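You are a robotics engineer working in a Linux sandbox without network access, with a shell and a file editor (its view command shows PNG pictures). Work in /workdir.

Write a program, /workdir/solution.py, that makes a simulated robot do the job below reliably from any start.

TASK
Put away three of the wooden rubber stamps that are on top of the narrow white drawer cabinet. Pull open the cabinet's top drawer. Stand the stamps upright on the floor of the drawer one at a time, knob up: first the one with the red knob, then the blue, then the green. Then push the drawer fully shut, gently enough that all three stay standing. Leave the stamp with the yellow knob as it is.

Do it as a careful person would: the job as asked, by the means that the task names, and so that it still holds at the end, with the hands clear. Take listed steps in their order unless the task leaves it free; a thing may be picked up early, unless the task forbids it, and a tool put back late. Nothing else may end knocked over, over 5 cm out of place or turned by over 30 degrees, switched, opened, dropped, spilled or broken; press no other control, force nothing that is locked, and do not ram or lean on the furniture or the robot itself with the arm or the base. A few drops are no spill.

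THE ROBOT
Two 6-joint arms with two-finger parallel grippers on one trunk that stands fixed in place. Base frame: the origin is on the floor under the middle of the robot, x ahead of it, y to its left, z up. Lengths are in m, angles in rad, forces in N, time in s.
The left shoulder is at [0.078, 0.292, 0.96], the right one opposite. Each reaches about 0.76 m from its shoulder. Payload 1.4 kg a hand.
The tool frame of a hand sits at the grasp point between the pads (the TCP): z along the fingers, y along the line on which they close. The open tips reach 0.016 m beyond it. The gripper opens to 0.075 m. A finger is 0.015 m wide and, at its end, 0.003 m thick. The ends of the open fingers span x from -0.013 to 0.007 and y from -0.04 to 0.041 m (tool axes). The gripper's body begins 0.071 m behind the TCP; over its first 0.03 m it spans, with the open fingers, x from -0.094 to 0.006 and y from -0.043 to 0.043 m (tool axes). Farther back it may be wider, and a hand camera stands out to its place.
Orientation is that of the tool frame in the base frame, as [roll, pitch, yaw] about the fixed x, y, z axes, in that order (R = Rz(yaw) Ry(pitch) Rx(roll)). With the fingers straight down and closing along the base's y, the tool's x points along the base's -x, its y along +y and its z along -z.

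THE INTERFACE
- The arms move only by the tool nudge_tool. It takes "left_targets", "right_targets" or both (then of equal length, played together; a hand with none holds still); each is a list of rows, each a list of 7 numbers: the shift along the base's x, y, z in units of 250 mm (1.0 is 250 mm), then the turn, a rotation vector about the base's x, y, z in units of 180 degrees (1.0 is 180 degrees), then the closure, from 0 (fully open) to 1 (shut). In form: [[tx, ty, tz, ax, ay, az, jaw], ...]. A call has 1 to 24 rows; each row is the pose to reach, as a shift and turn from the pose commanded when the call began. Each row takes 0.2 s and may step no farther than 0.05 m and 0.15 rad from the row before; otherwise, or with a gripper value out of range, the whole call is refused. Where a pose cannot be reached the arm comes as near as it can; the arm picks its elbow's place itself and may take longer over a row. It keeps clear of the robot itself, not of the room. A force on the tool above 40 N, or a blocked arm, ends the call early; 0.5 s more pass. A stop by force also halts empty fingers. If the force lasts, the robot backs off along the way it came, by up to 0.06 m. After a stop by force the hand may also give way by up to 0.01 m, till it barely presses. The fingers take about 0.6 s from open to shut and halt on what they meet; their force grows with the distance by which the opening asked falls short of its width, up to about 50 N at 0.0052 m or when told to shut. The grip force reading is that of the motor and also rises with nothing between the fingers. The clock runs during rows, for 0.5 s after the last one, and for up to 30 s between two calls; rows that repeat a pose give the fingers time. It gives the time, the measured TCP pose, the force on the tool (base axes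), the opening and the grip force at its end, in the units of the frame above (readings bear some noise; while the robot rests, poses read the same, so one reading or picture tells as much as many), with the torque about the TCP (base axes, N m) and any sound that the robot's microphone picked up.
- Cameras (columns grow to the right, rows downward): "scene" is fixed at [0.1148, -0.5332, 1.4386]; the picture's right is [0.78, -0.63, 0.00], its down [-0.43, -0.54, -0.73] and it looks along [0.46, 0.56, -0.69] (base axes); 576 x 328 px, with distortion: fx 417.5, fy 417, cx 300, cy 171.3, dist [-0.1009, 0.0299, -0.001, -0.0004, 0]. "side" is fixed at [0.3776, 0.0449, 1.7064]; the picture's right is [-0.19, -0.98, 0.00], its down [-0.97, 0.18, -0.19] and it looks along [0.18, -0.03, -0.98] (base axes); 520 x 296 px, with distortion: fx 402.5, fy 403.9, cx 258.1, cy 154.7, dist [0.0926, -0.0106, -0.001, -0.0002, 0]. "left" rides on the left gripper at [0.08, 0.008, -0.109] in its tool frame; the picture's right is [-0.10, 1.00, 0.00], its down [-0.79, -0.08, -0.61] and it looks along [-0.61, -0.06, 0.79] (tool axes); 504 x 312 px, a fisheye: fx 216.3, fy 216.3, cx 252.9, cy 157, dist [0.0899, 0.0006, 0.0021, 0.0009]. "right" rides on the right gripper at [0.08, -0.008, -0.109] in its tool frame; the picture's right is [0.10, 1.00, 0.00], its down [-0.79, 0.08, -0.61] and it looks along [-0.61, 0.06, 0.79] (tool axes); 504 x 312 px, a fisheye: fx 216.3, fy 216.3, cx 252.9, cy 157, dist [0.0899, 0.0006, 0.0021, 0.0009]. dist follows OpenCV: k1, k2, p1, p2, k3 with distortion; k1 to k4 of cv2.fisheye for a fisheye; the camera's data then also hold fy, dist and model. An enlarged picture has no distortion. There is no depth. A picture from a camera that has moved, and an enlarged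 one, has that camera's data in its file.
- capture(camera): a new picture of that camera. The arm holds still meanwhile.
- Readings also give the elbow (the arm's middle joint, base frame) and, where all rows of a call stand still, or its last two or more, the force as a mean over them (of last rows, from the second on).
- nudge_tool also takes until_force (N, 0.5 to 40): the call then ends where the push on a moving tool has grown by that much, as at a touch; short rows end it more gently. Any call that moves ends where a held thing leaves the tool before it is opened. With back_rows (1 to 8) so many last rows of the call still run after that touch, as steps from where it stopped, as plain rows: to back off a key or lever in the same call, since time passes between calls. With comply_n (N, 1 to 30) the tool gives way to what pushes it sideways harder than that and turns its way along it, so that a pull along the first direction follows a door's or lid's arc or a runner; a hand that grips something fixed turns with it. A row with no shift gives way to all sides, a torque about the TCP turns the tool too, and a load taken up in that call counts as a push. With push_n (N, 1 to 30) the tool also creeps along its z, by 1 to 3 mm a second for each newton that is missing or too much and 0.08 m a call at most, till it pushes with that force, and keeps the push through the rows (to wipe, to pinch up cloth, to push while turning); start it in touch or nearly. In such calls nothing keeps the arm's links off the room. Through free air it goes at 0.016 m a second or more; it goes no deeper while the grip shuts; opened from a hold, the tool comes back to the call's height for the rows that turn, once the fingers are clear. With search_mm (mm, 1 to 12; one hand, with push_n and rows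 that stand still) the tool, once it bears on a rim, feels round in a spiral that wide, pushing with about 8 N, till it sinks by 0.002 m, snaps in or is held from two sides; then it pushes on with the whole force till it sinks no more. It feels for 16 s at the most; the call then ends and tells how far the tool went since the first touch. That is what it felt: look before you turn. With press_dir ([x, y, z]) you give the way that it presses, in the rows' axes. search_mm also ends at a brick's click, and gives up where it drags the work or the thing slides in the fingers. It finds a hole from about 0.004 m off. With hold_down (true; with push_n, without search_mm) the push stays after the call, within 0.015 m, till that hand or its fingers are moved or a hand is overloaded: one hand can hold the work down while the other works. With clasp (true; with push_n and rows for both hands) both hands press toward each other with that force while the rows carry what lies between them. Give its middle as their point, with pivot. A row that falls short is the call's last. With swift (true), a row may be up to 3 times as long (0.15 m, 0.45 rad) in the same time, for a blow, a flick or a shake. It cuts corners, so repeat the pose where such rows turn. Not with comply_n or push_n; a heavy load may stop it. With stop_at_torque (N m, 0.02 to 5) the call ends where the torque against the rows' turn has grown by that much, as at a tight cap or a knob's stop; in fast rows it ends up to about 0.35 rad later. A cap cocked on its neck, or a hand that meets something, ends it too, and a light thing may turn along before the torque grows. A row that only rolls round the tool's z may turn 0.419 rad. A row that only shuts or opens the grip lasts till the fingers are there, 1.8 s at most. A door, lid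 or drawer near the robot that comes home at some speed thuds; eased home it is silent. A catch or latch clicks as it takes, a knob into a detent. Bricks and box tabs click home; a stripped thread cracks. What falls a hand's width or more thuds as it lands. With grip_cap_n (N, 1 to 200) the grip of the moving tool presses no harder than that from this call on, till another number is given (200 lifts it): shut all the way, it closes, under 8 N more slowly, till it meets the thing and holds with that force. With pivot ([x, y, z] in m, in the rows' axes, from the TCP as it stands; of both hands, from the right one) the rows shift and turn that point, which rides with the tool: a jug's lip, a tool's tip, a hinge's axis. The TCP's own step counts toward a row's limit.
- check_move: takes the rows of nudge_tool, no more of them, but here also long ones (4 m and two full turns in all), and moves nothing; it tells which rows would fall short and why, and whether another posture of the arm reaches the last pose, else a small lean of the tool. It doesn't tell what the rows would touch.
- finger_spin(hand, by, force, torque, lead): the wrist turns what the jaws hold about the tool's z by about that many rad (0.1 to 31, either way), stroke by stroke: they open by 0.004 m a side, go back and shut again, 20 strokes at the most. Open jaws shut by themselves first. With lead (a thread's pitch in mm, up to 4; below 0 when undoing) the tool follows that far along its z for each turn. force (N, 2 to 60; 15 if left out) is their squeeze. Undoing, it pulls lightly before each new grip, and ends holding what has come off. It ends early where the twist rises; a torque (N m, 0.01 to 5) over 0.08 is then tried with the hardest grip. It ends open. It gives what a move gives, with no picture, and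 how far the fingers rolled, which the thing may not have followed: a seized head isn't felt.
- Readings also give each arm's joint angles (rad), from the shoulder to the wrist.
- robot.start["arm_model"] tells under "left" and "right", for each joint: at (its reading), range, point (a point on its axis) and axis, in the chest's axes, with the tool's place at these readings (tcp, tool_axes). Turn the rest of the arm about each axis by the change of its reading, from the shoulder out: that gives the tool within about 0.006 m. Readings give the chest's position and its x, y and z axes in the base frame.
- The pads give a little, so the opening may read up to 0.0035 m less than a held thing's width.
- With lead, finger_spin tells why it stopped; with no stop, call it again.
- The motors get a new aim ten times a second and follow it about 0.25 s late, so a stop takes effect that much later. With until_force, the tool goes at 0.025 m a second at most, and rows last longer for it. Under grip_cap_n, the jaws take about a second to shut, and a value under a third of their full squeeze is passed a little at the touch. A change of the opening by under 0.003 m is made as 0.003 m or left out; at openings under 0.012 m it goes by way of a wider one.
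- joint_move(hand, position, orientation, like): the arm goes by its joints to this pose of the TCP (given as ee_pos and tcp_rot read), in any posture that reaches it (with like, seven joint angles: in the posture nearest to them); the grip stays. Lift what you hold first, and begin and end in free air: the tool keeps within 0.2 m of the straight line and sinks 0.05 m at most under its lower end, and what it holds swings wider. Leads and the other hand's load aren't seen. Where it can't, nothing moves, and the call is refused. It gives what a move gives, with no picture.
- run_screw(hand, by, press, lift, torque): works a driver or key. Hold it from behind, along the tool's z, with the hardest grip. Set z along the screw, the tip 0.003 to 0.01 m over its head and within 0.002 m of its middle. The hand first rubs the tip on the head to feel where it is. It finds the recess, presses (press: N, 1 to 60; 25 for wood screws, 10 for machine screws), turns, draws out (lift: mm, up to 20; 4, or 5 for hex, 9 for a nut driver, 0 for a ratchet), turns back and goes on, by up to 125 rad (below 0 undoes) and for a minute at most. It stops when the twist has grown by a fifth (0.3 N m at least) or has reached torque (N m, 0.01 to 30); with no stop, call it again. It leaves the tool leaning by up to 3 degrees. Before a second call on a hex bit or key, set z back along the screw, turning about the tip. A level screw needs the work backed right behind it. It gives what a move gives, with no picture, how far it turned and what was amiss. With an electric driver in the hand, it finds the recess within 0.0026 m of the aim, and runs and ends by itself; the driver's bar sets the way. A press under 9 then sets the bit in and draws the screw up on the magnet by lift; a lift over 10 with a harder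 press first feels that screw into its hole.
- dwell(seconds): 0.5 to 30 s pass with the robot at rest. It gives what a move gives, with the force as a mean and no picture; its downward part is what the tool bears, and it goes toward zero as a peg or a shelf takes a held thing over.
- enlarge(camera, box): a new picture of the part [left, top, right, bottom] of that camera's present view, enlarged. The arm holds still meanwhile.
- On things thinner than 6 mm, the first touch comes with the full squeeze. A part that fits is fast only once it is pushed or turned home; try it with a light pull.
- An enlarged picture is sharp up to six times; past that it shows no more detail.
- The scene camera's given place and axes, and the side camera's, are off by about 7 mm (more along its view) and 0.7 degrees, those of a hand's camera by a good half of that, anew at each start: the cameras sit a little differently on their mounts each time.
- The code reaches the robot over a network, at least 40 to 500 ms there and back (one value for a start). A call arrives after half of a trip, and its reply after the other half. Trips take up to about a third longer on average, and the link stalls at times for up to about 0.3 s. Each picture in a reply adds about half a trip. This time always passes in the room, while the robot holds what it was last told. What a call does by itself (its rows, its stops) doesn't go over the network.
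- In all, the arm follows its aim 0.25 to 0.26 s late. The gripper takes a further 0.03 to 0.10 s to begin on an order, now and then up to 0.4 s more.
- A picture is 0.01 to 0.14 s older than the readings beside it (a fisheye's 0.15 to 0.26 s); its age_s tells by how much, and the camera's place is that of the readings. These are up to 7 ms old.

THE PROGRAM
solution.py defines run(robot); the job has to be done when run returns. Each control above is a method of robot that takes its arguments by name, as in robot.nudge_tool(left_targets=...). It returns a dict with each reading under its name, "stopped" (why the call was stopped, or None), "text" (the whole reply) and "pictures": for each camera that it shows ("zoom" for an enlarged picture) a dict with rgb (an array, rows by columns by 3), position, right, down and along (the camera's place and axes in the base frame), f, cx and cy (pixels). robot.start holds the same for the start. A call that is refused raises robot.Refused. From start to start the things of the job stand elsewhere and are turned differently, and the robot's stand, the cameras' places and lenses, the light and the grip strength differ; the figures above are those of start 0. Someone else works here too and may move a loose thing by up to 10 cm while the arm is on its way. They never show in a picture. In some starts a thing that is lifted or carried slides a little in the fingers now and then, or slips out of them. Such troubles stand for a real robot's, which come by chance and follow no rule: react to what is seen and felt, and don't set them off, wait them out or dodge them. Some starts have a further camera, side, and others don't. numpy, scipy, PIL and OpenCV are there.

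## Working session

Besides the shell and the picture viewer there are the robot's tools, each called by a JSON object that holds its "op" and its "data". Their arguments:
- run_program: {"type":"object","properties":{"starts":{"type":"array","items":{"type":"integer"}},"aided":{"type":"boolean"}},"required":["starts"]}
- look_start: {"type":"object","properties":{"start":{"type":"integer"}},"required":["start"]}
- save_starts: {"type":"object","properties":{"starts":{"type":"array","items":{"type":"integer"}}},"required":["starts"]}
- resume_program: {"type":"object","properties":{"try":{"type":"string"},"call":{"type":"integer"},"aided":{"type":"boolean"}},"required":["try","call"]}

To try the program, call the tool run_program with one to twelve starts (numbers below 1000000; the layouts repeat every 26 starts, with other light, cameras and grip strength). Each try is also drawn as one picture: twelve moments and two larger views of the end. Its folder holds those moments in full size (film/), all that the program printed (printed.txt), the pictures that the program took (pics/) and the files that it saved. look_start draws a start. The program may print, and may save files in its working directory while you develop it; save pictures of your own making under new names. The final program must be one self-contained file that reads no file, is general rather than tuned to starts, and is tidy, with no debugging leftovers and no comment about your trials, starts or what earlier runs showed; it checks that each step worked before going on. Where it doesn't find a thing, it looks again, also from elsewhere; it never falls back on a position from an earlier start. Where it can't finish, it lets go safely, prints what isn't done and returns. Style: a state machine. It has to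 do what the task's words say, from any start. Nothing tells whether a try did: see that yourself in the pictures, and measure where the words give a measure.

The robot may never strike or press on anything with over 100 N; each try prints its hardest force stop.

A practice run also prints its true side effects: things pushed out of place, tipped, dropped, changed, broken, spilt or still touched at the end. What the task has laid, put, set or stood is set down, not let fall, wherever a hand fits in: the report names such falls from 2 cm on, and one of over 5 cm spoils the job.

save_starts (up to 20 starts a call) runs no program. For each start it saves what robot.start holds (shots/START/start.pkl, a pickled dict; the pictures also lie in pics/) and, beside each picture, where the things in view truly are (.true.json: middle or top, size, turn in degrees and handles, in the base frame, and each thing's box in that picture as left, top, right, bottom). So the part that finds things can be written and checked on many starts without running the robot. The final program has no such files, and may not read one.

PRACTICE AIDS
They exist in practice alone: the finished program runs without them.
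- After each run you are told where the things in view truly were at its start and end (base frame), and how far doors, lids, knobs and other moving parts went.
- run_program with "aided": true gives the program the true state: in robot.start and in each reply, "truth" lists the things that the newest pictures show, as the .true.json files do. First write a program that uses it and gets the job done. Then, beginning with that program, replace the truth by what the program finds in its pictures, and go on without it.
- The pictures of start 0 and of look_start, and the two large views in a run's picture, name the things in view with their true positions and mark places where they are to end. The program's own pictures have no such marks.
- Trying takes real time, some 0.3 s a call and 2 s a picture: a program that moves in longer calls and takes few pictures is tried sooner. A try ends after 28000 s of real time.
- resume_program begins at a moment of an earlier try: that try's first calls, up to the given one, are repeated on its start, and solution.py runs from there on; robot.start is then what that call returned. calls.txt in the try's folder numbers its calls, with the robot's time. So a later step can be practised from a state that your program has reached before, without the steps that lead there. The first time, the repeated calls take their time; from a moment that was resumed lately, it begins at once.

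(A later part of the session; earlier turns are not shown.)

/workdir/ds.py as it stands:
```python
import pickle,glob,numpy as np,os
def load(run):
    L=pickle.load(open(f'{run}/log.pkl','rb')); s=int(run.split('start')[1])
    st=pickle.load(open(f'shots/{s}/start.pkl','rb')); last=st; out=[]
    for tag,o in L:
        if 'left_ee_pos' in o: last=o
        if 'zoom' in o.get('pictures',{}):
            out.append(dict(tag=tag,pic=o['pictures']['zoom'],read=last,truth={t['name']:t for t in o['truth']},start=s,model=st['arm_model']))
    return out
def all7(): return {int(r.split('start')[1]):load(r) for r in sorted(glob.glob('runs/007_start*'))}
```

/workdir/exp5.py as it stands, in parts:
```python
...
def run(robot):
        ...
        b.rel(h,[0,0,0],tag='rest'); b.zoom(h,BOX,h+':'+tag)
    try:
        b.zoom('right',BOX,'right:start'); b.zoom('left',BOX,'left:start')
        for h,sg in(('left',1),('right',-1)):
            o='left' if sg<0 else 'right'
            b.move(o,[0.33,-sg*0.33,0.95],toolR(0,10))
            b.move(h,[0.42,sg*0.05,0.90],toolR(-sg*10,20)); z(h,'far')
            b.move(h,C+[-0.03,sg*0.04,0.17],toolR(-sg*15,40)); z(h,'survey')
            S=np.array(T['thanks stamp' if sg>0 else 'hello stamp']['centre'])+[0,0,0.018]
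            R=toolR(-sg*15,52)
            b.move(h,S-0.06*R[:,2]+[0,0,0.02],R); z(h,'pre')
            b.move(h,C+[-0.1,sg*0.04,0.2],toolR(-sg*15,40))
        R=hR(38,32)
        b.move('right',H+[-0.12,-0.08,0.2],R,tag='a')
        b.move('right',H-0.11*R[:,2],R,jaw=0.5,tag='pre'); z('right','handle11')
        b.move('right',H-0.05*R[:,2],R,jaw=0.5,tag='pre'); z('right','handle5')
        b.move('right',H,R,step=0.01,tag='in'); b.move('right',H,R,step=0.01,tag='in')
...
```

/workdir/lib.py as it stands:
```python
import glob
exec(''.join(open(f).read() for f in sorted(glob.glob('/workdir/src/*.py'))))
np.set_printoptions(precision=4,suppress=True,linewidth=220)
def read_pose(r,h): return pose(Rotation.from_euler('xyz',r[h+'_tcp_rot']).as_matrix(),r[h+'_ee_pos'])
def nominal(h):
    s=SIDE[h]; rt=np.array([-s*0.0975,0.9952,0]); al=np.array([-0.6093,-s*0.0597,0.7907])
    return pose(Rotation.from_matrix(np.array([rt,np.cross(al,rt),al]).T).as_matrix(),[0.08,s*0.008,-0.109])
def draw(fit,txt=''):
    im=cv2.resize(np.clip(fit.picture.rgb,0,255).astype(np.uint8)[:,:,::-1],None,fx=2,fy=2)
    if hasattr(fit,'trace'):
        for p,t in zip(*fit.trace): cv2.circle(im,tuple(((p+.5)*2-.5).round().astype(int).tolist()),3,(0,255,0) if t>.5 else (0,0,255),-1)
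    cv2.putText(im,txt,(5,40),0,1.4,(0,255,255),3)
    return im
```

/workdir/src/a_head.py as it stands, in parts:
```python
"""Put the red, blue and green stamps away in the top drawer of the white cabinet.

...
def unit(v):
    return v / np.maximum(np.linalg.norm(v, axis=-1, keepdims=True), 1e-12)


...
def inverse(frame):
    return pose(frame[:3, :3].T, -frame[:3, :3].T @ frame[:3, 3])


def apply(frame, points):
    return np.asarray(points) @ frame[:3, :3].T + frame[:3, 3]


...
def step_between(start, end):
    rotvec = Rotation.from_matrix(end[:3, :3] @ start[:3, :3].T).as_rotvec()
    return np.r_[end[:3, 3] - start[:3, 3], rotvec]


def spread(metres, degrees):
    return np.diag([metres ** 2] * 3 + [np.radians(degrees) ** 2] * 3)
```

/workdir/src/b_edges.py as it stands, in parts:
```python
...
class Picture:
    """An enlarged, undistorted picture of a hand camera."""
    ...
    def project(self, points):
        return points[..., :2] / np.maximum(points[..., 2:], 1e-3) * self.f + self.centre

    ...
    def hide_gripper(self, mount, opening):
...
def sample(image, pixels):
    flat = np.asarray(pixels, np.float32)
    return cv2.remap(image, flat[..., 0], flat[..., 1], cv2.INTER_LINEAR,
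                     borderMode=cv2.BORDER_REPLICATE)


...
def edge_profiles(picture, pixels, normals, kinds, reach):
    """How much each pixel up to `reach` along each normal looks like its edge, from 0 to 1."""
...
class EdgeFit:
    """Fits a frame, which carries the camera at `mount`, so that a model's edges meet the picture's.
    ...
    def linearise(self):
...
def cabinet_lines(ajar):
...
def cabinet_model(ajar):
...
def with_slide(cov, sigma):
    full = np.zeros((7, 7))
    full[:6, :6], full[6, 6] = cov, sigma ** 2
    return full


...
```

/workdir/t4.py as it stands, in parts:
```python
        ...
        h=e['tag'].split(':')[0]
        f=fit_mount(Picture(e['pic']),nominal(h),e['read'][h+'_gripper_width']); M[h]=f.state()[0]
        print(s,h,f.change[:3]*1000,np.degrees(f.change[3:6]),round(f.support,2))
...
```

View /workdir/v/reg15.png

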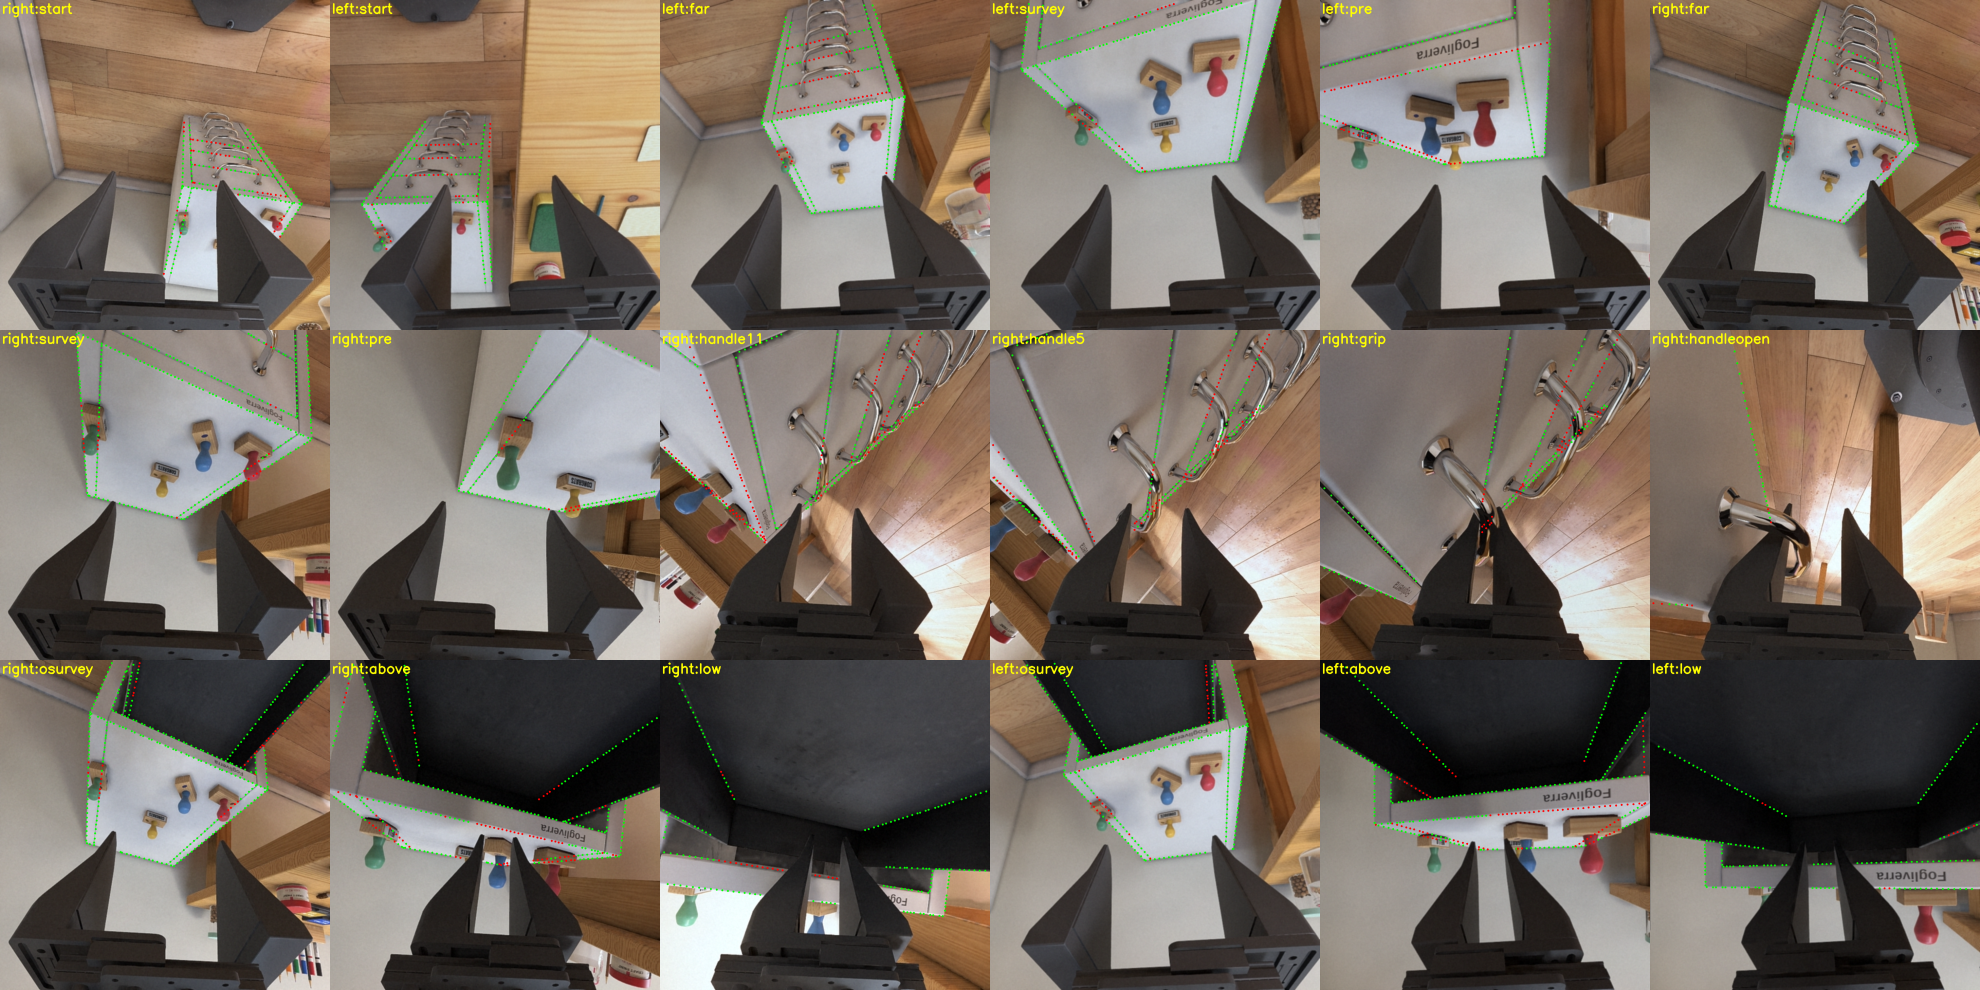

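```bash
cd /workdir; cat > ba2.py <<'E'
from lib import *
import ds,pickle
D=ds.all7(); R=pickle.load(open('reg.pkl','rb'))
E_=[e for s,L in D.items() for e in L]
names={}
def key(l): return (tuple(np.round(l[0],4)),tuple(np.round(l[1],4)),l[2],l[3])
for aj in (0,1):
    for l in cabinet_lines(aj): names.setdefault(key(l),len(names))
N=len(names); obs=[]
for e,r in zip(E_,R):
    h=r['h']
    if r['sup']<0.5: continue
    P=Picture(e['pic']); P.hide_gripper(r['M'],e['read'][h+'_gripper_width'])
    slide=e['truth'].get('top drawer',{}).get('now',None)
    if slide is None: continue
    aj=slide>0.02
    f=EdgeFit(P,r['M'],r['true'],slide,with_slide(spread(0.010,2.5),0.003),cabinet_model(aj),0.0005)
    ed,px,nm,J,sc=f.linearise()
    if len(px)<50: continue
    reach=7
    st,lk=edge_profiles(P,px,nm,ed.kinds,reach); rows=np.arange(len(px))
    pk=np.argmax(st*np.exp(-0.5*(np.arange(-reach,reach+1)/reach)**2),1); inn=np.clip(pk,1,2*reach-1)
    b,t,a=(st[rows,inn+k] for k in(-1,0,1)); off=inn-reach+np.clip(.5*(b-a)/np.minimum(b-2*t+a,-1e-6),-1,1)
    tr=np.clip((lk[rows,inn]-.25)/.3,0,1)*(pk==inn)
    ids=np.array([names[key(l)] for l in cabinet_lines(aj)])[ed.lines]
    obs.append((J[:,:6],ids,off,tr*np.minimum(1,6/np.bincount(ed.lines)[ed.lines]),sc,step_between(r['T'],r['true'])))
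x=np.zeros(3*N); ps=[np.zeros(6) for o in obs]
pri=np.full((N,3),0.004)
for k,i in names.items():
    if k[0][2]==0 and k[1][2]==0 and k[2]==STEP: pri[i]=0.0002
for it in range(12):
    A=np.diag(1/pri.ravel()**2); g=np.zeros(3*N); keep=[]
    for (J,ids,off,tr,sc,ch),p in zip(obs,ps):
        B=np.zeros((len(J),3*N))
        for k in range(3): B[np.arange(len(J)),3*ids+k]=-J[:,k]
        sig=np.hypot(.6,sc*0.0002)*(3 if it<3 else 1.5 if it<6 else 1)
        m=(off-J@p-B@x)/sig; w=tr/sig**2/(1+(m/1.5)**2)**2
        Pi=np.linalg.inv(spread(0.01,2.5))
        H=J.T@(J*w[:,None])+Pi; U=J.T@(B*w[:,None]); gp=J.T@(w*off)-Pi@ch
        A+=B.T@(B*w[:,None])-U.T@np.linalg.solve(H,U); g+=B.T@(w*off)-U.T@np.linalg.solve(H,gp); keep.append((H,U,gp))
    x=np.linalg.solve(A,g); ps=[np.linalg.solve(H,gp-U@x) for H,U,gp in keep]
sd=np.sqrt(np.diag(np.linalg.inv(A))).reshape(N,3)
for k,i in names.items():
    print(np.array(k[0]),np.array(k[1]),'G' if k[2] else 'S',k[3],(x.reshape(N,3)[i]*1000).round(1),(sd[i]*1000).round(1),sum((o[1]==i).sum() for o in obs))
E
python3 ba2.py
```

```text
[ 0.   -0.14  0.  ] [0.   0.14 0.  ] S 0 [-0.   0.  -0.5] [0.2 0.2 0.1] 4660
[ 0.4  -0.14  0.  ] [0.4  0.14 0.  ] S 0 [-0.1  0.   0.1] [0.2 0.2 0.1] 1591
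[ 0.   -0.14  0.  ] [ 0.4  -0.14  0.  ] S 0 [ 0.  0. -0.] [0.2 0.2 0.1] 2288
[ 0.    -0.118  0.   ] [ 0.4   -0.118  0.   ] G 0 [0.  0.2 0.4] [4.  0.2 0.1] 2313
[ 0.   -0.14  0.  ] [ 0.   -0.14 -0.55] S 0 [ 0.7 -0.1  0. ] [0.2 0.2 4. ] 1385
[ 0.    -0.117 -0.024] [ 0.    -0.117 -0.5  ] G 0 [0.7 0.3 0. ] [0.2 0.2 4. ] 989
[0.   0.14 0.  ] [0.4  0.14 0.  ] S 0 [-0.   0.1  0.5] [0.2 0.2 0.1] 2682
[0.    0.118 0.   ] [0.4   0.118 0.   ] G 0 [0.  0.5 0.5] [4.  0.2 0.1] 2708
[0.   0.14 0.  ] [ 0.    0.14 -0.55] S 0 [ 0.2  0.  -0. ] [0.2 0.2 4. ] 2281
[ 0.     0.117 -0.024] [ 0.     0.117 -0.5  ] G 0 [0.3 0.2 0. ] [0.2 0.2 4. ] 1876
[ 0.    -0.117 -0.118] [ 0.     0.117 -0.118] G 0 [ 0.2 -0.   1.6] [0.2 4.  0.3] 1721
[ 0.    -0.117 -0.214] [ 0.     0.117 -0.214] G 0 [-0.7 -0.   2.5] [0.3 4.  0.6] 1394
[ 0.    -0.117 -0.31 ] [ 0.     0.117 -0.31 ] G 0 [-1.3  0.   4.1] [0.4 4.  1. ] 1135
[ 0.    -0.117 -0.023] [ 0.     0.117 -0.023] G 0 [ 0.6 -0.   1.1] [0.2 4.  0.1] 2367
[ 0.    -0.117 -0.116] [ 0.    -0.117 -0.5  ] G 0 [0.8 0.  0. ] [3.4 0.6 4. ] 15
[ 0.     0.117 -0.116] [ 0.     0.117 -0.5  ] G 0 [-0.4  0.2 -0. ] [3.8 0.8 4. ] 7
[ 0.    -0.118 -0.022] [ 0.     0.118 -0.022] S 0 [0.5 0.  0.4] [0.2 4.  0.1] 1780
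[ 0.     -0.1155 -0.024 ] [ 0.      0.1155 -0.024 ] S 1 [-1.8  0.  -1.2] [2.1 4.  1.7] 118
[ 0.     -0.1155 -0.116 ] [ 0.      0.1155 -0.116 ] S 1 [ 0.4 -0.   1. ] [2.2 4.  3.2] 197
[ 0.018  -0.1155 -0.024 ] [ 0.018   0.1155 -0.024 ] S 1 [-2.2 -0.  -2. ] [2.5 4.  1.8] 116
[ 0.    -0.118 -0.022] [ 0.    -0.118 -0.116] S 0 [ 0.8 -0.2 -0. ] [0.3 0.2 4. ] 267
[ 0.     -0.1155 -0.024 ] [ 0.     -0.1155 -0.116 ] S 1 [-3.3  3.5 -0. ] [3.  2.9 4. ] 34
[ 0.     -0.1155 -0.024 ] [ 0.018  -0.1155 -0.024 ] S 1 [0.  1.2 1.6] [4.  3.3 2.7] 1
[ 0.018 -0.103 -0.045] [ 0.28  -0.103 -0.045] S 1 [-0.  -1.  -0.1] [4.  0.2 0.2] 714
[ 0.018 -0.1   -0.104] [ 0.36  -0.1   -0.104] S 1 [-0.  -0.8 -0.9] [4.  0.2 0.2] 954
[ 0.     0.118 -0.022] [ 0.     0.118 -0.116] S 0 [0.2 0.7 0. ] [0.3 0.2 4. ] 236
[ 0.      0.1155 -0.024 ] [ 0.      0.1155 -0.116 ] S 1 [ 0.   0.2 -0. ] [2.1 3.8 4. ] 25
[ 0.      0.1155 -0.024 ] [ 0.018   0.1155 -0.024 ] S 1 [ 0.  -0.2 -1. ] [4.  3.9 1. ] 1
[ 0.018  0.103 -0.045] [ 0.28   0.103 -0.045] S 1 [-0.  -0.1 -1. ] [4.  0.2 0.2] 729
[ 0.018  0.1   -0.104] [ 0.36   0.1   -0.104] S 1 [ 0.   0.2 -0.6] [4.  0.2 0.2] 940
```

```bash
cd /workdir; cat > am1.py <<'E'
from lib import *
import pickle,kin,collections
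R=pickle.load(open('reg.pkl','rb'))
G=collections.defaultdict(list)
for r in R:
    if r['sup']>0.5 and r['n']>140 and 'grip' not in r['tag']: G[r['s'],r['h']].append(r)
allres=[]
for (s,h),L in G.items():
    K=kin.load(s)[h]
    A=[];b=[];W=[]
    for r in L:
        p,Rm,P,Ax=K.fk(r['q'],True)
        J=np.vstack([np.cross(Ax,p-P).T,Ax.T])
        Rt=r['T'][:3,:3]
        Mt=np.kron(np.eye(2),Rt)
        A.append(np.hstack([J,Mt,np.eye(6)])); b.append(step_between(r['T'],r['true'])); W.append(np.linalg.inv(r['cov'][:6,:6]+spread(0.001,0.2)))
    pri=np.r_[np.radians([1,1,1,3,3,3]),[0.001]*3,[np.radians(.4)]*3,[0.0005]*3,[1e-4]*3]
    H=np.diag(1/pri**2)+sum(a.T@w@a for a,w in zip(A,W)); x=np.linalg.solve(H,sum(a.T@w@bb for a,w,bb in zip(A,W,b)))
    res=np.array([bb-a@x for a,bb in zip(A,b)])
    print(s,h.ljust(5),'q',np.degrees(x[:6]).round(2),'m',(x[6:9]*1000).round(1),np.degrees(x[9:12]).round(2),'rms',(res[:,:3].std(0)*1000).round(1),np.degrees(res[:,3:].std(0)).round(2))
    for r,e in zip(L,res): allres.append((r['tag'],e))
T=collections.defaultdict(list)
for t,e in allres: T[t].append(np.r_[e[:3]*1000,np.degrees(e[3:])])
for t,v in T.items(): print(t.ljust(17),np.mean(v,0).round(1),np.std(v,0).round(1))
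E
python3 am1.py
```

```text
1 right q [-0.9   1.03 -1.43  2.02 -0.01 -1.94] m [-0.5  0.6  0. ] [-0.24  0.14 -0.1 ] rms [2.3 1.4 1.8] [0.24 0.35 0.3 ]
1 left  q [ 0.12 -0.73  1.39 -2.13 -0.2  -0.97] m [ 0.9  0.2 -2.8] [-0.08 -0.83 -0.01] rms [1.  2.4 1.3] [0.24 0.26 0.3 ]
10 right q [-0.2  -0.51  1.06 -1.73 -0.04 -0.3 ] m [ 1.7  0.9 -1.6] [ 0.12 -0.13 -0.12] rms [1.5 2.5 1.9] [0.18 0.26 0.32]
10 left  q [ 0.56 -2.27  3.42 -4.44 -0.51  3.22] m [ 1.5  1.  -4.7] [ 0.41 -1.1  -0.18] rms [1.8 2.5 1.7] [0.27 0.17 0.14]
15 right q [ 0.65  1.59 -2.48  3.56  4.02 -1.08] m [-0.4  0.3  2.1] [ 0.05  0.43 -0.05] rms [1.6 1.9 1.1] [0.21 0.27 0.23]
15 left  q [-0.45 -0.24  0.81 -0.56 -0.1   3.71] m [-0.   0.6 -2.2] [ 0.24 -0.73 -0.14] rms [0.8 2.6 1.1] [0.19 0.28 0.24]
21 right q [-0.1   0.9  -1.22  1.46  0.23 -2.97] m [-0.4 -0.1  0.6] [-0.01  0.21 -0.04] rms [1.8 1.5 0.5] [0.29 0.22 0.23]
21 left  q [ 0.49 -0.8   1.59 -2.24  1.26 -0.27] m [ 0.9 -0.7 -3.1] [ 0.18 -0.76  0.09] rms [0.3 2.3 0.7] [0.21 0.21 0.18]
26 right q [-0.78 -1.93  3.44 -4.9  -2.08  4.17] m [ 3.7  2.3 -5.4] [ 0.09 -0.7  -0.2 ] rms [2.4 3.5 1.4] [0.38 0.29 0.72]
26 left  q [-0.8   0.86 -0.85  1.54 -0.87 -2.2 ] m [-1.3  0.8  0.3] [ 0.46 -0.08 -0.06] rms [0.8 3.1 1.3] [0.27 0.37 0.48]
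3 right q [-1.01  1.65 -3.18  5.69 -0.49 -2.59] m [-1.6 -1.   3.2] [-0.63  0.38  0.08] rms [2.6 3.4 1.5] [0.37 0.31 0.29]
3 left  q [-0.02  1.64 -2.69  3.77  1.47 -2.85] m [-2.3  0.9  2.9] [ 0.62  0.61 -0.06] rms [2.  2.3 0.9] [0.21 0.36 0.35]
6 right q [ 0.22  0.35 -0.58  0.71  1.64  0.19] m [ 0.2 -0.   0.4] [-0.32  0.    0.  ] rms [2.3 1.6 1.8] [0.27 0.22 0.29]
6 left  q [ 0.56 -0.94  1.52 -2.32  1.63  0.49] m [ 1.3 -0.6 -2.4] [-0.11 -0.71  0.06] rms [1.  2.1 1. ] [0.17 0.29 0.33]
8 left  q [-0.23 -0.32  0.54 -0.89 -0.48 -1.46] m [ 0.9 -0.6 -1.8] [-0.32 -0.63  0.09] rms [0.6 1.1 0.8] [0.12 0.13 0.07]
8 right q [-2.61  2.25 -4.09  7.93 -2.21 -0.96] m [-0.8  0.   3.9] [-0.36  0.6  -0.02] rms [1.8 3.9 1.4] [0.31 0.31 0.28]
right:start       [ 1.9  2.   0.5 -0.2 -0.3 -0.3] [2.2 2.3 1.3 0.3 0.1 0.1]
right:far         [ 0.1  0.1  0.2 -0.1 -0.1 -0.2] [1.5 1.4 1.6 0.3 0.1 0.1]
right:survey      [-1.   2.4  0.2 -0.3  0.2  0.1] [1.1 0.9 0.8 0.1 0.1 0.2]
right:pre         [-2.2  2.4  2.2 -0.1  0.4  0.2] [1.3 1.8 2.4 0.4 0.2 0.2]
right:handle11    [ 0.3  0.9  1.1 -0.2  0.2  0.1] [0.9 3.9 1.3 0.3 0.4 0.3]
right:handle5     [ 0.7  2.5  0.6 -0.  -0.1 -0.4] [2.5 3.4 1.5 0.4 0.5 0.4]
right:osurvey     [-1.3  2.2 -0.2 -0.   0.1  0.1] [1.3 1.  0.5 0.3 0.1 0.1]
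right:above       [ 0.8 -1.4 -0.7 -0.1  0.1 -0.1] [0.8 0.6 0.4 0.1 0.1 0.1]
right:low         [ 3.8 -1.5 -0.1 -0.3 -0.1  0.3] [1.  1.1 0.5 0.2 0.3 0.6]
left:start        [ 0.4 -0.8  0.6 -0.  -0.2  0.2] [0.8 2.  1.1 0.2 0.1 0.1]
left:far          [-0.9 -1.9  0.7  0.   0.   0.1] [0.5 1.3 0.7 0.1 0.1 0.1]
left:survey       [-0.6 -2.7  1.3  0.3  0.1 -0. ] [0.7 0.9 0.9 0.1 0.1 0.2]
left:pre          [ 0.3 -1.9  1.7  0.2  0.2 -0. ] [1.7 1.2 0.4 0.2 0.2 0.3]
left:osurvey      [-0.4 -1.2  0.   0.2 -0.1  0.1] [0.5 0.6 0.8 0.1 0.1 0.1]
left:above        [-0.6  3.4  0.  -0.1  0.2 -0.2] [1.  1.2 0.3 0.1 0.1 0.2]
left:low          [-1.7  1.8 -1.4 -0.1 -0.5  0.5] [1.5 0.8 0.7 0.2 0.3 0.4]
```

```bash
cd /workdir; python3 - <<'E'
import pickle,numpy as np,kin
np.set_printoptions(precision=4,suppress=True,linewidth=200)
d=pickle.load(open('shots/0/start.pkl','rb'))
print(d['arm_model']['right'])
print([k for k in d])
K=kin.load(0)['right']
p,R,P,A=K.fk(np.zeros(6),True); print(p,R,P,A,sep='\n')
import json,glob
for s in range(26):
    d=pickle.load(open(f'shots/{s}/start.pkl','rb')); T={}
    for f in glob.glob(f'shots/{s}/pics/*.true.json'):
        j=json.load(open(f)); j=j if isinstance(j,list) else j.get('things',j)
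        for t in j: T[t['name']]=t
    C=np.array(T['top drawer']['handles'][0])+[0.0416,0,0.068]
    o=[]
    for n in('thanks','for you','hello','congrats'):
        t=T.get(n+' stamp')
        if t is None: o.append('   -   '); continue
        c=np.array(t['centre']); r=[np.hypot(c[0]-.06,c[1]-y) for y in(.3,-.3)]
        o.append('%.3f %+.3f (%.3f %.3f)'%(*(c-C)[:2],*r))
    print(s,C[:2].round(3),' | '.join(o))
E
```

```text
{'at': [0.41993, 0.48293, 0.0, 1.61932, 1.05243, 1.56364, 0.41469], 'range': [[-2.58309, 3.01942], [-1.53589, 2.05949], [0.0, 0.0], [0.03491, 3.05433], [-1.53589, 1.53589], [0.03491, 3.10669], [-2.05949, 2.05949]], 'point': [[0.06, -0.3, -0.0409], [0.0783, -0.2918, 0.0], [0.0783, -0.2918, 0.0], [0.1902, -0.2418, 0.2338], [0.4108, -0.1433, 0.1614], [0.446, -0.1276, 0.0869], [0.4094, -0.1437, 0.0521]], 'axis': [[0.0, 0.0, 1.0], [-0.4077, 0.9131, 0.0], [0.0, 0.0, 0.0], [-0.4077, 0.9131, 0.0], [-0.4077, 0.9131, 0.0], [-0.913, -0.4077, 0.0131], [-0.0149, 0.0013, -0.9999]], 'slides': [False, False, False, False, False, False, False], 'tcp': [0.3635, -0.1438, -0.0782], 'tool_axes': [[-0.9999, -0.0052, 0.0149], [-0.0052, 1.0, 0.0013], [-0.0149, 0.0013, -0.9999]]}
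['stopped', 'text', 'time_s', 'left_ee_pos', 'left_tcp_rot', 'left_wrist_force', 'left_ft_torque', 'left_gripper_width', 'left_finger_force', 'left_joint angles', 'left_elbow', 'right_ee_pos', 'right_tcp_rot', 'right_wrist_force', 'right_ft_torque', 'right_gripper_width', 'right_finger_force', 'right_joint angles', 'right_elbow', 'chest position', 'chest axes', 'pictures', 'arm_model']
[ 0.064  -0.1337  1.543 ]
[[ 1.     -0.0001  0.    ]
 [-0.     -0.0001  1.    ]
 [-0.0001 -1.     -0.0001]]
[[ 0.06   -0.3     0.9191]
 [ 0.0801 -0.3     0.96  ]
 [ 0.08   -0.2999  1.224 ]
 [ 0.02   -0.2999  1.4689]
 [-0.0195 -0.3     1.5429]
 [ 0.02   -0.2646  1.543 ]]
[[ 0.      0.      1.    ]
 [-0.      1.      0.    ]
 [-0.      1.      0.    ]
 [-0.      1.     -0.    ]
 [ 1.     -0.     -0.    ]
 [ 0.      1.     -0.0001]]
0 [ 0.649 -0.02 ] 0.084 +0.108 (0.706 0.777) | 0.032 +0.005 (0.696 0.683) | 0.052 -0.067 (0.749 0.675) |    -   
1 [0.549 0.08 ] 0.035 +0.081 (0.542 0.698) | 0.054 +0.001 (0.585 0.663) | 0.069 -0.093 (0.640 0.627) |    -   
2 [0.549 0.03 ] 0.032 +0.061 (0.561 0.651) | 0.020 -0.039 (0.595 0.586) | 0.060 -0.107 (0.666 0.593) | 0.146 +0.000 (0.690 0.716)
3 [0.599 0.03 ] 0.066 +0.120 (0.623 0.754) | 0.053 -0.040 (0.668 0.659) | 0.053 -0.119 (0.708 0.628) |    -   
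4 [0.599 0.03 ] 0.057 +0.107 (0.618 0.739) | 0.038 +0.018 (0.630 0.674) | 0.034 -0.120 (0.693 0.610) |    -   
5 [0.549 0.03 ] 0.025 +0.111 (0.538 0.677) | 0.070 +0.058 (0.598 0.680) | 0.036 -0.047 (0.613 0.596) |    -   
6 [0.599 0.08 ] 0.080 +0.086 (0.633 0.775) | 0.017 +0.055 (0.580 0.706) | 0.051 -0.110 (0.676 0.649) |    -   
7 [0.599 0.08 ] 0.086 +0.032 (0.653 0.749) | 0.022 -0.031 (0.615 0.661) | 0.039 -0.118 (0.670 0.635) |    -   
8 [0.599 0.08 ] 0.066 +0.113 (0.614 0.780) | 0.018 +0.056 (0.581 0.707) | 0.039 -0.078 (0.650 0.652) |    -   
9 [0.599 0.03 ] 0.031 +0.050 (0.611 0.685) | 0.077 -0.058 (0.698 0.673) | 0.042 -0.128 (0.704 0.615) |    -   
10 [0.549 0.03 ] 0.062 +0.063 (0.589 0.677) | 0.095 -0.010 (0.648 0.666) | 0.047 -0.096 (0.649 0.585) |    -   
11 [0.599 0.03 ] 0.097 +0.076 (0.665 0.755) | 0.062 +0.007 (0.656 0.689) | 0.092 -0.064 (0.714 0.685) |    -   
12 [0.599 0.08 ] 0.083 +0.082 (0.637 0.775) | 0.040 -0.036 (0.633 0.673) | 0.079 -0.111 (0.701 0.674) |    -   
13 [0.549 0.08 ] 0.052 +0.070 (0.561 0.704) | 0.041 -0.075 (0.607 0.611) | 0.096 -0.100 (0.667 0.649) |    -   
14 [0.599 0.08 ] 0.035 +0.086 (0.589 0.739) | 0.040 +0.012 (0.615 0.699) | 0.089 -0.050 (0.684 0.709) |    -   
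15 [0.549 0.03 ] 0.036 +0.083 (0.557 0.668) | 0.050 +0.020 (0.594 0.643) | 0.092 -0.119 (0.699 0.618) |    -   
16 [0.599 0.08 ] 0.019 +0.124 (0.566 0.752) | 0.018 -0.020 (0.607 0.663) | 0.044 -0.126 (0.678 0.636) |    -   
17 [0.549 0.03 ] 0.024 +0.048 (0.559 0.637) | 0.074 -0.044 (0.645 0.631) | 0.091 -0.111 (0.694 0.620) | 0.157 +0.000 (0.700 0.725)
18 [0.599 0.03 ] 0.093 +0.059 (0.666 0.742) | 0.054 -0.027 (0.663 0.666) | 0.074 -0.120 (0.727 0.648) |    -   
19 [0.599 0.03 ] 0.041 +0.039 (0.624 0.687) | 0.061 -0.026 (0.669 0.673) | 0.070 -0.116 (0.721 0.646) |    -   
20 [0.599 0.03 ] 0.022 +0.070 (0.596 0.689) | 0.040 -0.006 (0.641 0.663) | 0.066 -0.091 (0.705 0.650) |    -   
21 [0.649 0.03 ] 0.035 +0.072 (0.655 0.742) | 0.057 +0.013 (0.695 0.731) | 0.021 -0.080 (0.703 0.659) |    -   
22 [0.549 0.03 ] 0.079 +0.068 (0.603 0.694) | 0.034 -0.031 (0.603 0.602) | 0.031 -0.113 (0.646 0.563) |    -   
23 [0.599 0.08 ] 0.091 +0.059 (0.650 0.768) | 0.035 -0.015 (0.620 0.680) | 0.056 -0.105 (0.678 0.655) |    -   
24 [0.549 0.03 ] 0.024 +0.097 (0.541 0.667) | 0.064 +0.013 (0.610 0.651) | 0.075 -0.120 (0.686 0.602) | 0.139 +0.000 (0.684 0.709)
25 [0.599 0.03 ] 0.030 +0.083 (0.599 0.703) | 0.087 +0.050 (0.664 0.732) | 0.091 -0.085 (0.723 0.676) |    -   
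```

```bash
cd /workdir; cat > am2.py <<'E'
from lib import *
import pickle,kin,collections,glob
R=pickle.load(open('reg.pkl','rb'))
# play states from logs
PL={}
for run in glob.glob('runs/007_start*'):
    s=int(run.split('start')[1]); L=pickle.load(open(run+'/log.pkl','rb')); st=pickle.load(open(f'shots/{s}/start.pkl','rb'))
    q={h:np.array(st[h+'_joint angles'])[[0,1,3,4,5,6]] for h in HANDS}; pl={h:np.zeros(6) for h in HANDS}
    for tag,o in L:
        if 'left_ee_pos' in o:
            for h in HANDS:
                n=np.array(o[h+'_joint angles'])[[0,1,3,4,5,6]]; pl[h]=np.clip(pl[h]+(n-q[h])/0.005,-1,1); q[h]=n
        if 'zoom' in o.get('pictures',{}): PL[s,tag]=pl[tag.split(':')[0]].copy()
G=collections.defaultdict(list)
for r in R:
    if r['sup']>0.5 and r['n']>140 and 'grip' not in r['tag'] and 'low' not in r['tag']: G[r['s'],r['h']].append(r)
allres=[]
for (s,h),L in G.items():
    K=kin.load(s)[h]
    A=[];b=[];W=[]
    for r in L:
        p,Rm,P,Ax=K.fk(r['q'],True)
        J=np.vstack([np.cross(Ax,p-P).T,Ax.T])
        Rt=r['T'][:3,:3]
        Mt=np.kron(np.eye(2),Rt)
        com=p-0.12*Rm[:,2]-0.04*Rm[:,0]
        tq=np.einsum('ij,ij->i',np.cross(com-P,[0,0,-1.]),Ax)
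        A.append(np.hstack([J,Mt,J*PL[s,r['tag']],J[:,1:]*tq[1:]])); b.append(step_between(r['T'],r['true'])); W.append(np.linalg.inv(r['cov'][:6,:6]+spread(0.0005,0.1)))
    pri=np.r_[np.radians([3,3,4,6,3,3]),[0.001]*3,[np.radians(.3)]*3,[np.radians(.3)]*6,[np.radians(1)]*5]
    H=np.diag(1/pri**2)+sum(a.T@w@a for a,w in zip(A,W)); x=np.linalg.solve(H,sum(a.T@w@bb for a,w,bb in zip(A,W,b)))
    res=np.array([bb-a@x for a,bb in zip(A,b)])
    print(s,h.ljust(5),'q',np.degrees(x[:6]).round(1),'m',(x[6:9]*1000).round(1),np.degrees(x[9:12]).round(1),'pl',np.degrees(x[12:18]).round(2),'g',np.degrees(x[18:]).round(1),'rms',(res[:,:3].std(0)*1000).round(1))
    for r,e in zip(L,res): allres.append((r['tag'],e))
T=collections.defaultdict(list)
for t,e in allres: T[t].append(np.r_[e[:3]*1000,np.degrees(e[3:])])
for t,v in T.items(): print(t.ljust(17),np.mean(v,0).round(1),np.std(v,0).round(1))
S=np.array([np.r_[d['chest position'],np.ravel(d['chest axes']),d['arm_model']['left']['point'][0],d['arm_model']['right']['point'][0]] for d in(pickle.load(open(f'shots/{s}/start.pkl','rb')) for s in range(40))]); print(np.ptp(S,axis=0))
E
python3 am2.py
```

```text
1 right q [-0.8  0.8 -1.9  2.1  0.2 -1.8] m [ 0.2  0.3 -0.9] [-0.4  0.2 -0. ] pl [-0.15 -0.12 -0.04 -0.19 -0.06  0.05] g [ 1.3 -0.4  0.9  0.3 -0. ] rms [1.3 1.1 1.8]
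1 left  q [ 0.  -1.3  2.4 -2.8 -0.4 -1.1] m [ 1.6  0.1 -1.8] [-0.3 -0.4 -0. ] pl [-0.11 -0.07  0.05 -0.28 -0.05 -0.14] g [ 0.1 -1.9  0.2 -0.   0. ] rms [0.8 2.  1. ]
10 right q [-0.2 -1.2  1.2 -1.9  0.1 -0.2] m [ 2.2  1.3 -2. ] [ 0.1 -0.1 -0.1] pl [-0.17  0.01 -0.07 -0.02 -0.09  0.11] g [ 1.4 -0.3  0.8  0.1 -0. ] rms [0.8 2.5 1.8]
10 left  q [ 0.5 -2.8  5.1 -5.1 -0.7  3.3] m [ 2.3  1.3 -3. ] [ 0.1 -0.7 -0.1] pl [-0.02  0.02  0.12 -0.18 -0.18 -0.14] g [-0.8 -3.2 -0.3  0.   0. ] rms [1.  2.5 1. ]
15 right q [ 0.7  1.4 -3.4  3.6  4.3 -1. ] m [ 0.6 -0.3  0.6] [-0.2  0.6  0. ] pl [-0.21 -0.13 -0.14 -0.23 -0.01  0.04] g [1.7 0.6 0.7 0.2 0. ] rms [0.7 1.6 1.3]
15 left  q [-0.3 -1.1  1.8 -1.2 -0.1  3.8] m [-0.3  1.3 -1.8] [ 0.  -0.4 -0.1] pl [-0.17  0.28  0.   -0.2  -0.08 -0.13] g [ 0.4 -1.7  0.   0.   0. ] rms [1.  1.8 0.8]
21 right q [-0.   0.9 -1.8  1.7  0.3 -2.9] m [-0.6 -0.   0.4] [-0.1  0.2 -0. ] pl [-0.16 -0.03  0.03 -0.14 -0.04  0.03] g [0.5 0.6 0.2 0.2 0. ] rms [1.  0.9 0.6]
21 left  q [ 0.5 -2.3  2.8 -3.2  1.2 -0.3] m [ 1.  -0.7 -2.9] [-0.  -0.4  0. ] pl [-0.16  0.17  0.   -0.11 -0.13 -0.13] g [ 1.6 -1.1  0.9  0.  -0. ] rms [0.5 1.9 0.7]
26 right q [-0.9 -3.   4.3 -5.3 -2.2  4.1] m [ 5.   3.8 -6.3] [ 0.2 -0.7 -0.2] pl [-0.1  -0.04 -0.04  0.06 -0.22 -0.  ] g [ 1.4 -1.   1.4  0.2 -0.1] rms [1.5 4.7 1.4]
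26 left  q [-0.7  0.5 -0.3  1.6 -0.7 -2.2] m [-2.5  1.4  0.6] [ 0.5  0.  -0.1] pl [-0.17  0.36  0.02  0.08 -0.05  0.01] g [-0.  -1.4  0.3  0.1  0. ] rms [1.1 2.2 0.8]
3 right q [-1.   2.1 -4.8  6.1 -0.3 -2.4] m [-1.4 -1.   2.6] [-0.8  0.4  0. ] pl [-0.24 -0.14 -0.04 -0.13  0.02 -0.25] g [ 0.4  2.3  0.5  0.3 -0. ] rms [2.  3.3 2.3]
3 left  q [ 0.1  2.6 -3.2  4.2  1.5 -2.9] m [-2.8  1.8  2.2] [ 0.7  0.4 -0.1] pl [-0.21 -0.08 -0.2  -0.32 -0.03 -0.1 ] g [-0.7 -1.9  0.8 -0.  -0. ] rms [1.4 1.2 0.9]
6 right q [ 0.4 -0.2 -0.8  0.8  1.9  0.4] m [ 0.3 -0.3  0.6] [-0.4  0.   0. ] pl [-0.15 -0.03 -0.   -0.05 -0.13  0.1 ] g [ 1.2  0.3  0.   0.1 -0. ] rms [1.2 1.3 2. ]
6 left  q [ 0.6 -1.9  2.6 -3.   1.6  0.4] m [ 1.8 -1.  -1.6] [-0.2 -0.3  0.1] pl [-0.12  0.15  0.05 -0.18 -0.16 -0.17] g [ 0.8 -1.8  0.7 -0.   0. ] rms [0.7 1.8 0.6]
8 left  q [-0.3 -0.7  1.  -1.3 -0.5 -1.5] m [ 1.7 -1.  -1.5] [-0.3 -0.4  0.1] pl [-0.01  0.16  0.03 -0.14  0.07  0.  ] g [ 0.1 -0.8  0.3  0.   0. ] rms [0.5 0.9 0.7]
8 right q [-2.6  2.7 -5.3  8.3 -2.  -1. ] m [ 0.  -0.4  3.5] [-0.4  0.7  0. ] pl [-0.14 -0.11 -0.06 -0.22 -0.04 -0.25] g [ 0.5  0.2 -0.5  0.2 -0. ] rms [1.4 3.9 2. ]
right:start       [ 1.6  1.5 -0.7 -0.2 -0.1 -0.3] [2.1 2.3 1.4 0.3 0.1 0.1]
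right:far         [ 0.   0.9 -0.8 -0.1 -0.1  0. ] [1.5 1.3 1.7 0.2 0.1 0.1]
right:survey      [ 0.1  2.   0.6 -0.3  0.1  0.1] [1.2 1.3 0.6 0.1 0.  0.2]
right:pre         [-1.4  0.8  2.5 -0.1  0.4  0.2] [1.3 1.3 2.1 0.3 0.2 0.1]
right:handle11    [ 0.7  0.1  1.1 -0.1  0.2  0.1] [0.8 5.1 1.8 0.3 0.3 0.3]
right:handle5     [ 0.1  3.   0.3 -0.1 -0.  -0.2] [2.  4.  1.4 0.4 0.5 0.4]
right:osurvey     [ 0.   0.4  0.  -0.1  0.1 -0.1] [1.1 1.  0.7 0.2 0.2 0.1]
right:above       [ 0.6 -0.4 -0.3 -0.1  0.1  0. ] [0.6 0.7 0.6 0.1 0.1 0.2]
left:start        [ 0.3 -0.6  0.5  0.   0.   0.2] [0.5 2.  1.1 0.2 0.1 0.1]
left:far          [-1.2 -2.4  0.6  0.1 -0.1  0.1] [0.6 1.2 0.8 0.1 0.1 0.1]
left:survey       [ 0.  -1.4  0.9  0.3 -0.   0. ] [0.5 0.9 0.6 0.2 0.1 0.1]
left:pre          [ 0.6 -0.6  0.8  0.1  0.1 -0. ] [1.1 0.4 0.6 0.1 0.2 0.1]
left:osurvey      [-0.8 -1.8 -0.4  0.2 -0.2  0.1] [0.5 0.5 0.6 0.1 0.1 0.1]
left:above        [-0.7  2.4 -0.4 -0.2  0.  -0.2] [0.7 0.9 0.3 0.1 0.1 0.2]
[0.0004 0.0006 0.0004 0.     0.0002 0.     0.0002 0.     0.     0.     0.     0.     0.     0.     0.     0.     0.     0.    ]
```

```bash
cd /workdir; cat > k1.py <<'E'
from lib import *
import ds,pickle
D=ds.all7(); R=pickle.load(open('reg.pkl','rb')); E_=[e for s,L in D.items() for e in L]
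N={'red':'thanks stamp','blue':'for you stamp','green':'hello stamp','yellow':'congrats stamp'}
ims=[]
for e,r in zip(E_,R):
    if e['tag'] not in('left:pre','right:pre','left:above'): continue
    cam=r['true']@r['M']; P=Picture(e['pic'])
    c='green' if e['tag']=='right:pre' else 'red'
    t=e['truth'].get(N[c])
    if t is None: continue
    foot=np.array(t['centre'])-r['C']; foot[2]=0
    d=foot-cam[:3,3]; d[2]=0; side=np.cross(unit(d),UP)
    u,v=np.meshgrid(np.arange(-0.03,0.03,0.00025),np.arange(0.07,-0.01,-0.00025))
    pts=foot+u[...,None]*side+v[...,None]*UP
    im=sample(P.rgb,P.project(apply(inverse(cam),pts))).astype(np.uint8)[:,:,::-1].copy()
    for z in range(0,70,10): cv2.line(im,(0,280-4*z),(12,280-4*z),(0,255,255),1)
    cv2.line(im,(120,0),(120,30),(0,255,255),1)
    el=np.degrees(np.arctan2(cam[2,3]-0.046,np.linalg.norm(d)))
    cv2.putText(im,f"{e['start']} {el:.0f}",(15,20),0,0.6,(0,0,0),2); ims.append(im)
ims=ims[:24]+[ims[0]*0]*(24-len(ims))
cv2.imwrite('v/a.png',np.vstack([np.hstack(ims[i:i+8]) for i in range(0,24,8)]))
print(t)
E
python3 k1.py
```

```text
{'name': 'thanks stamp', 'centre': [0.665, 0.193, 0.648], 'size': [0.046, 0.024, 0.056], 'yaw': 175.0, 'tilt': 0, 'foot_top_z': [0.62, 0.676]}
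```

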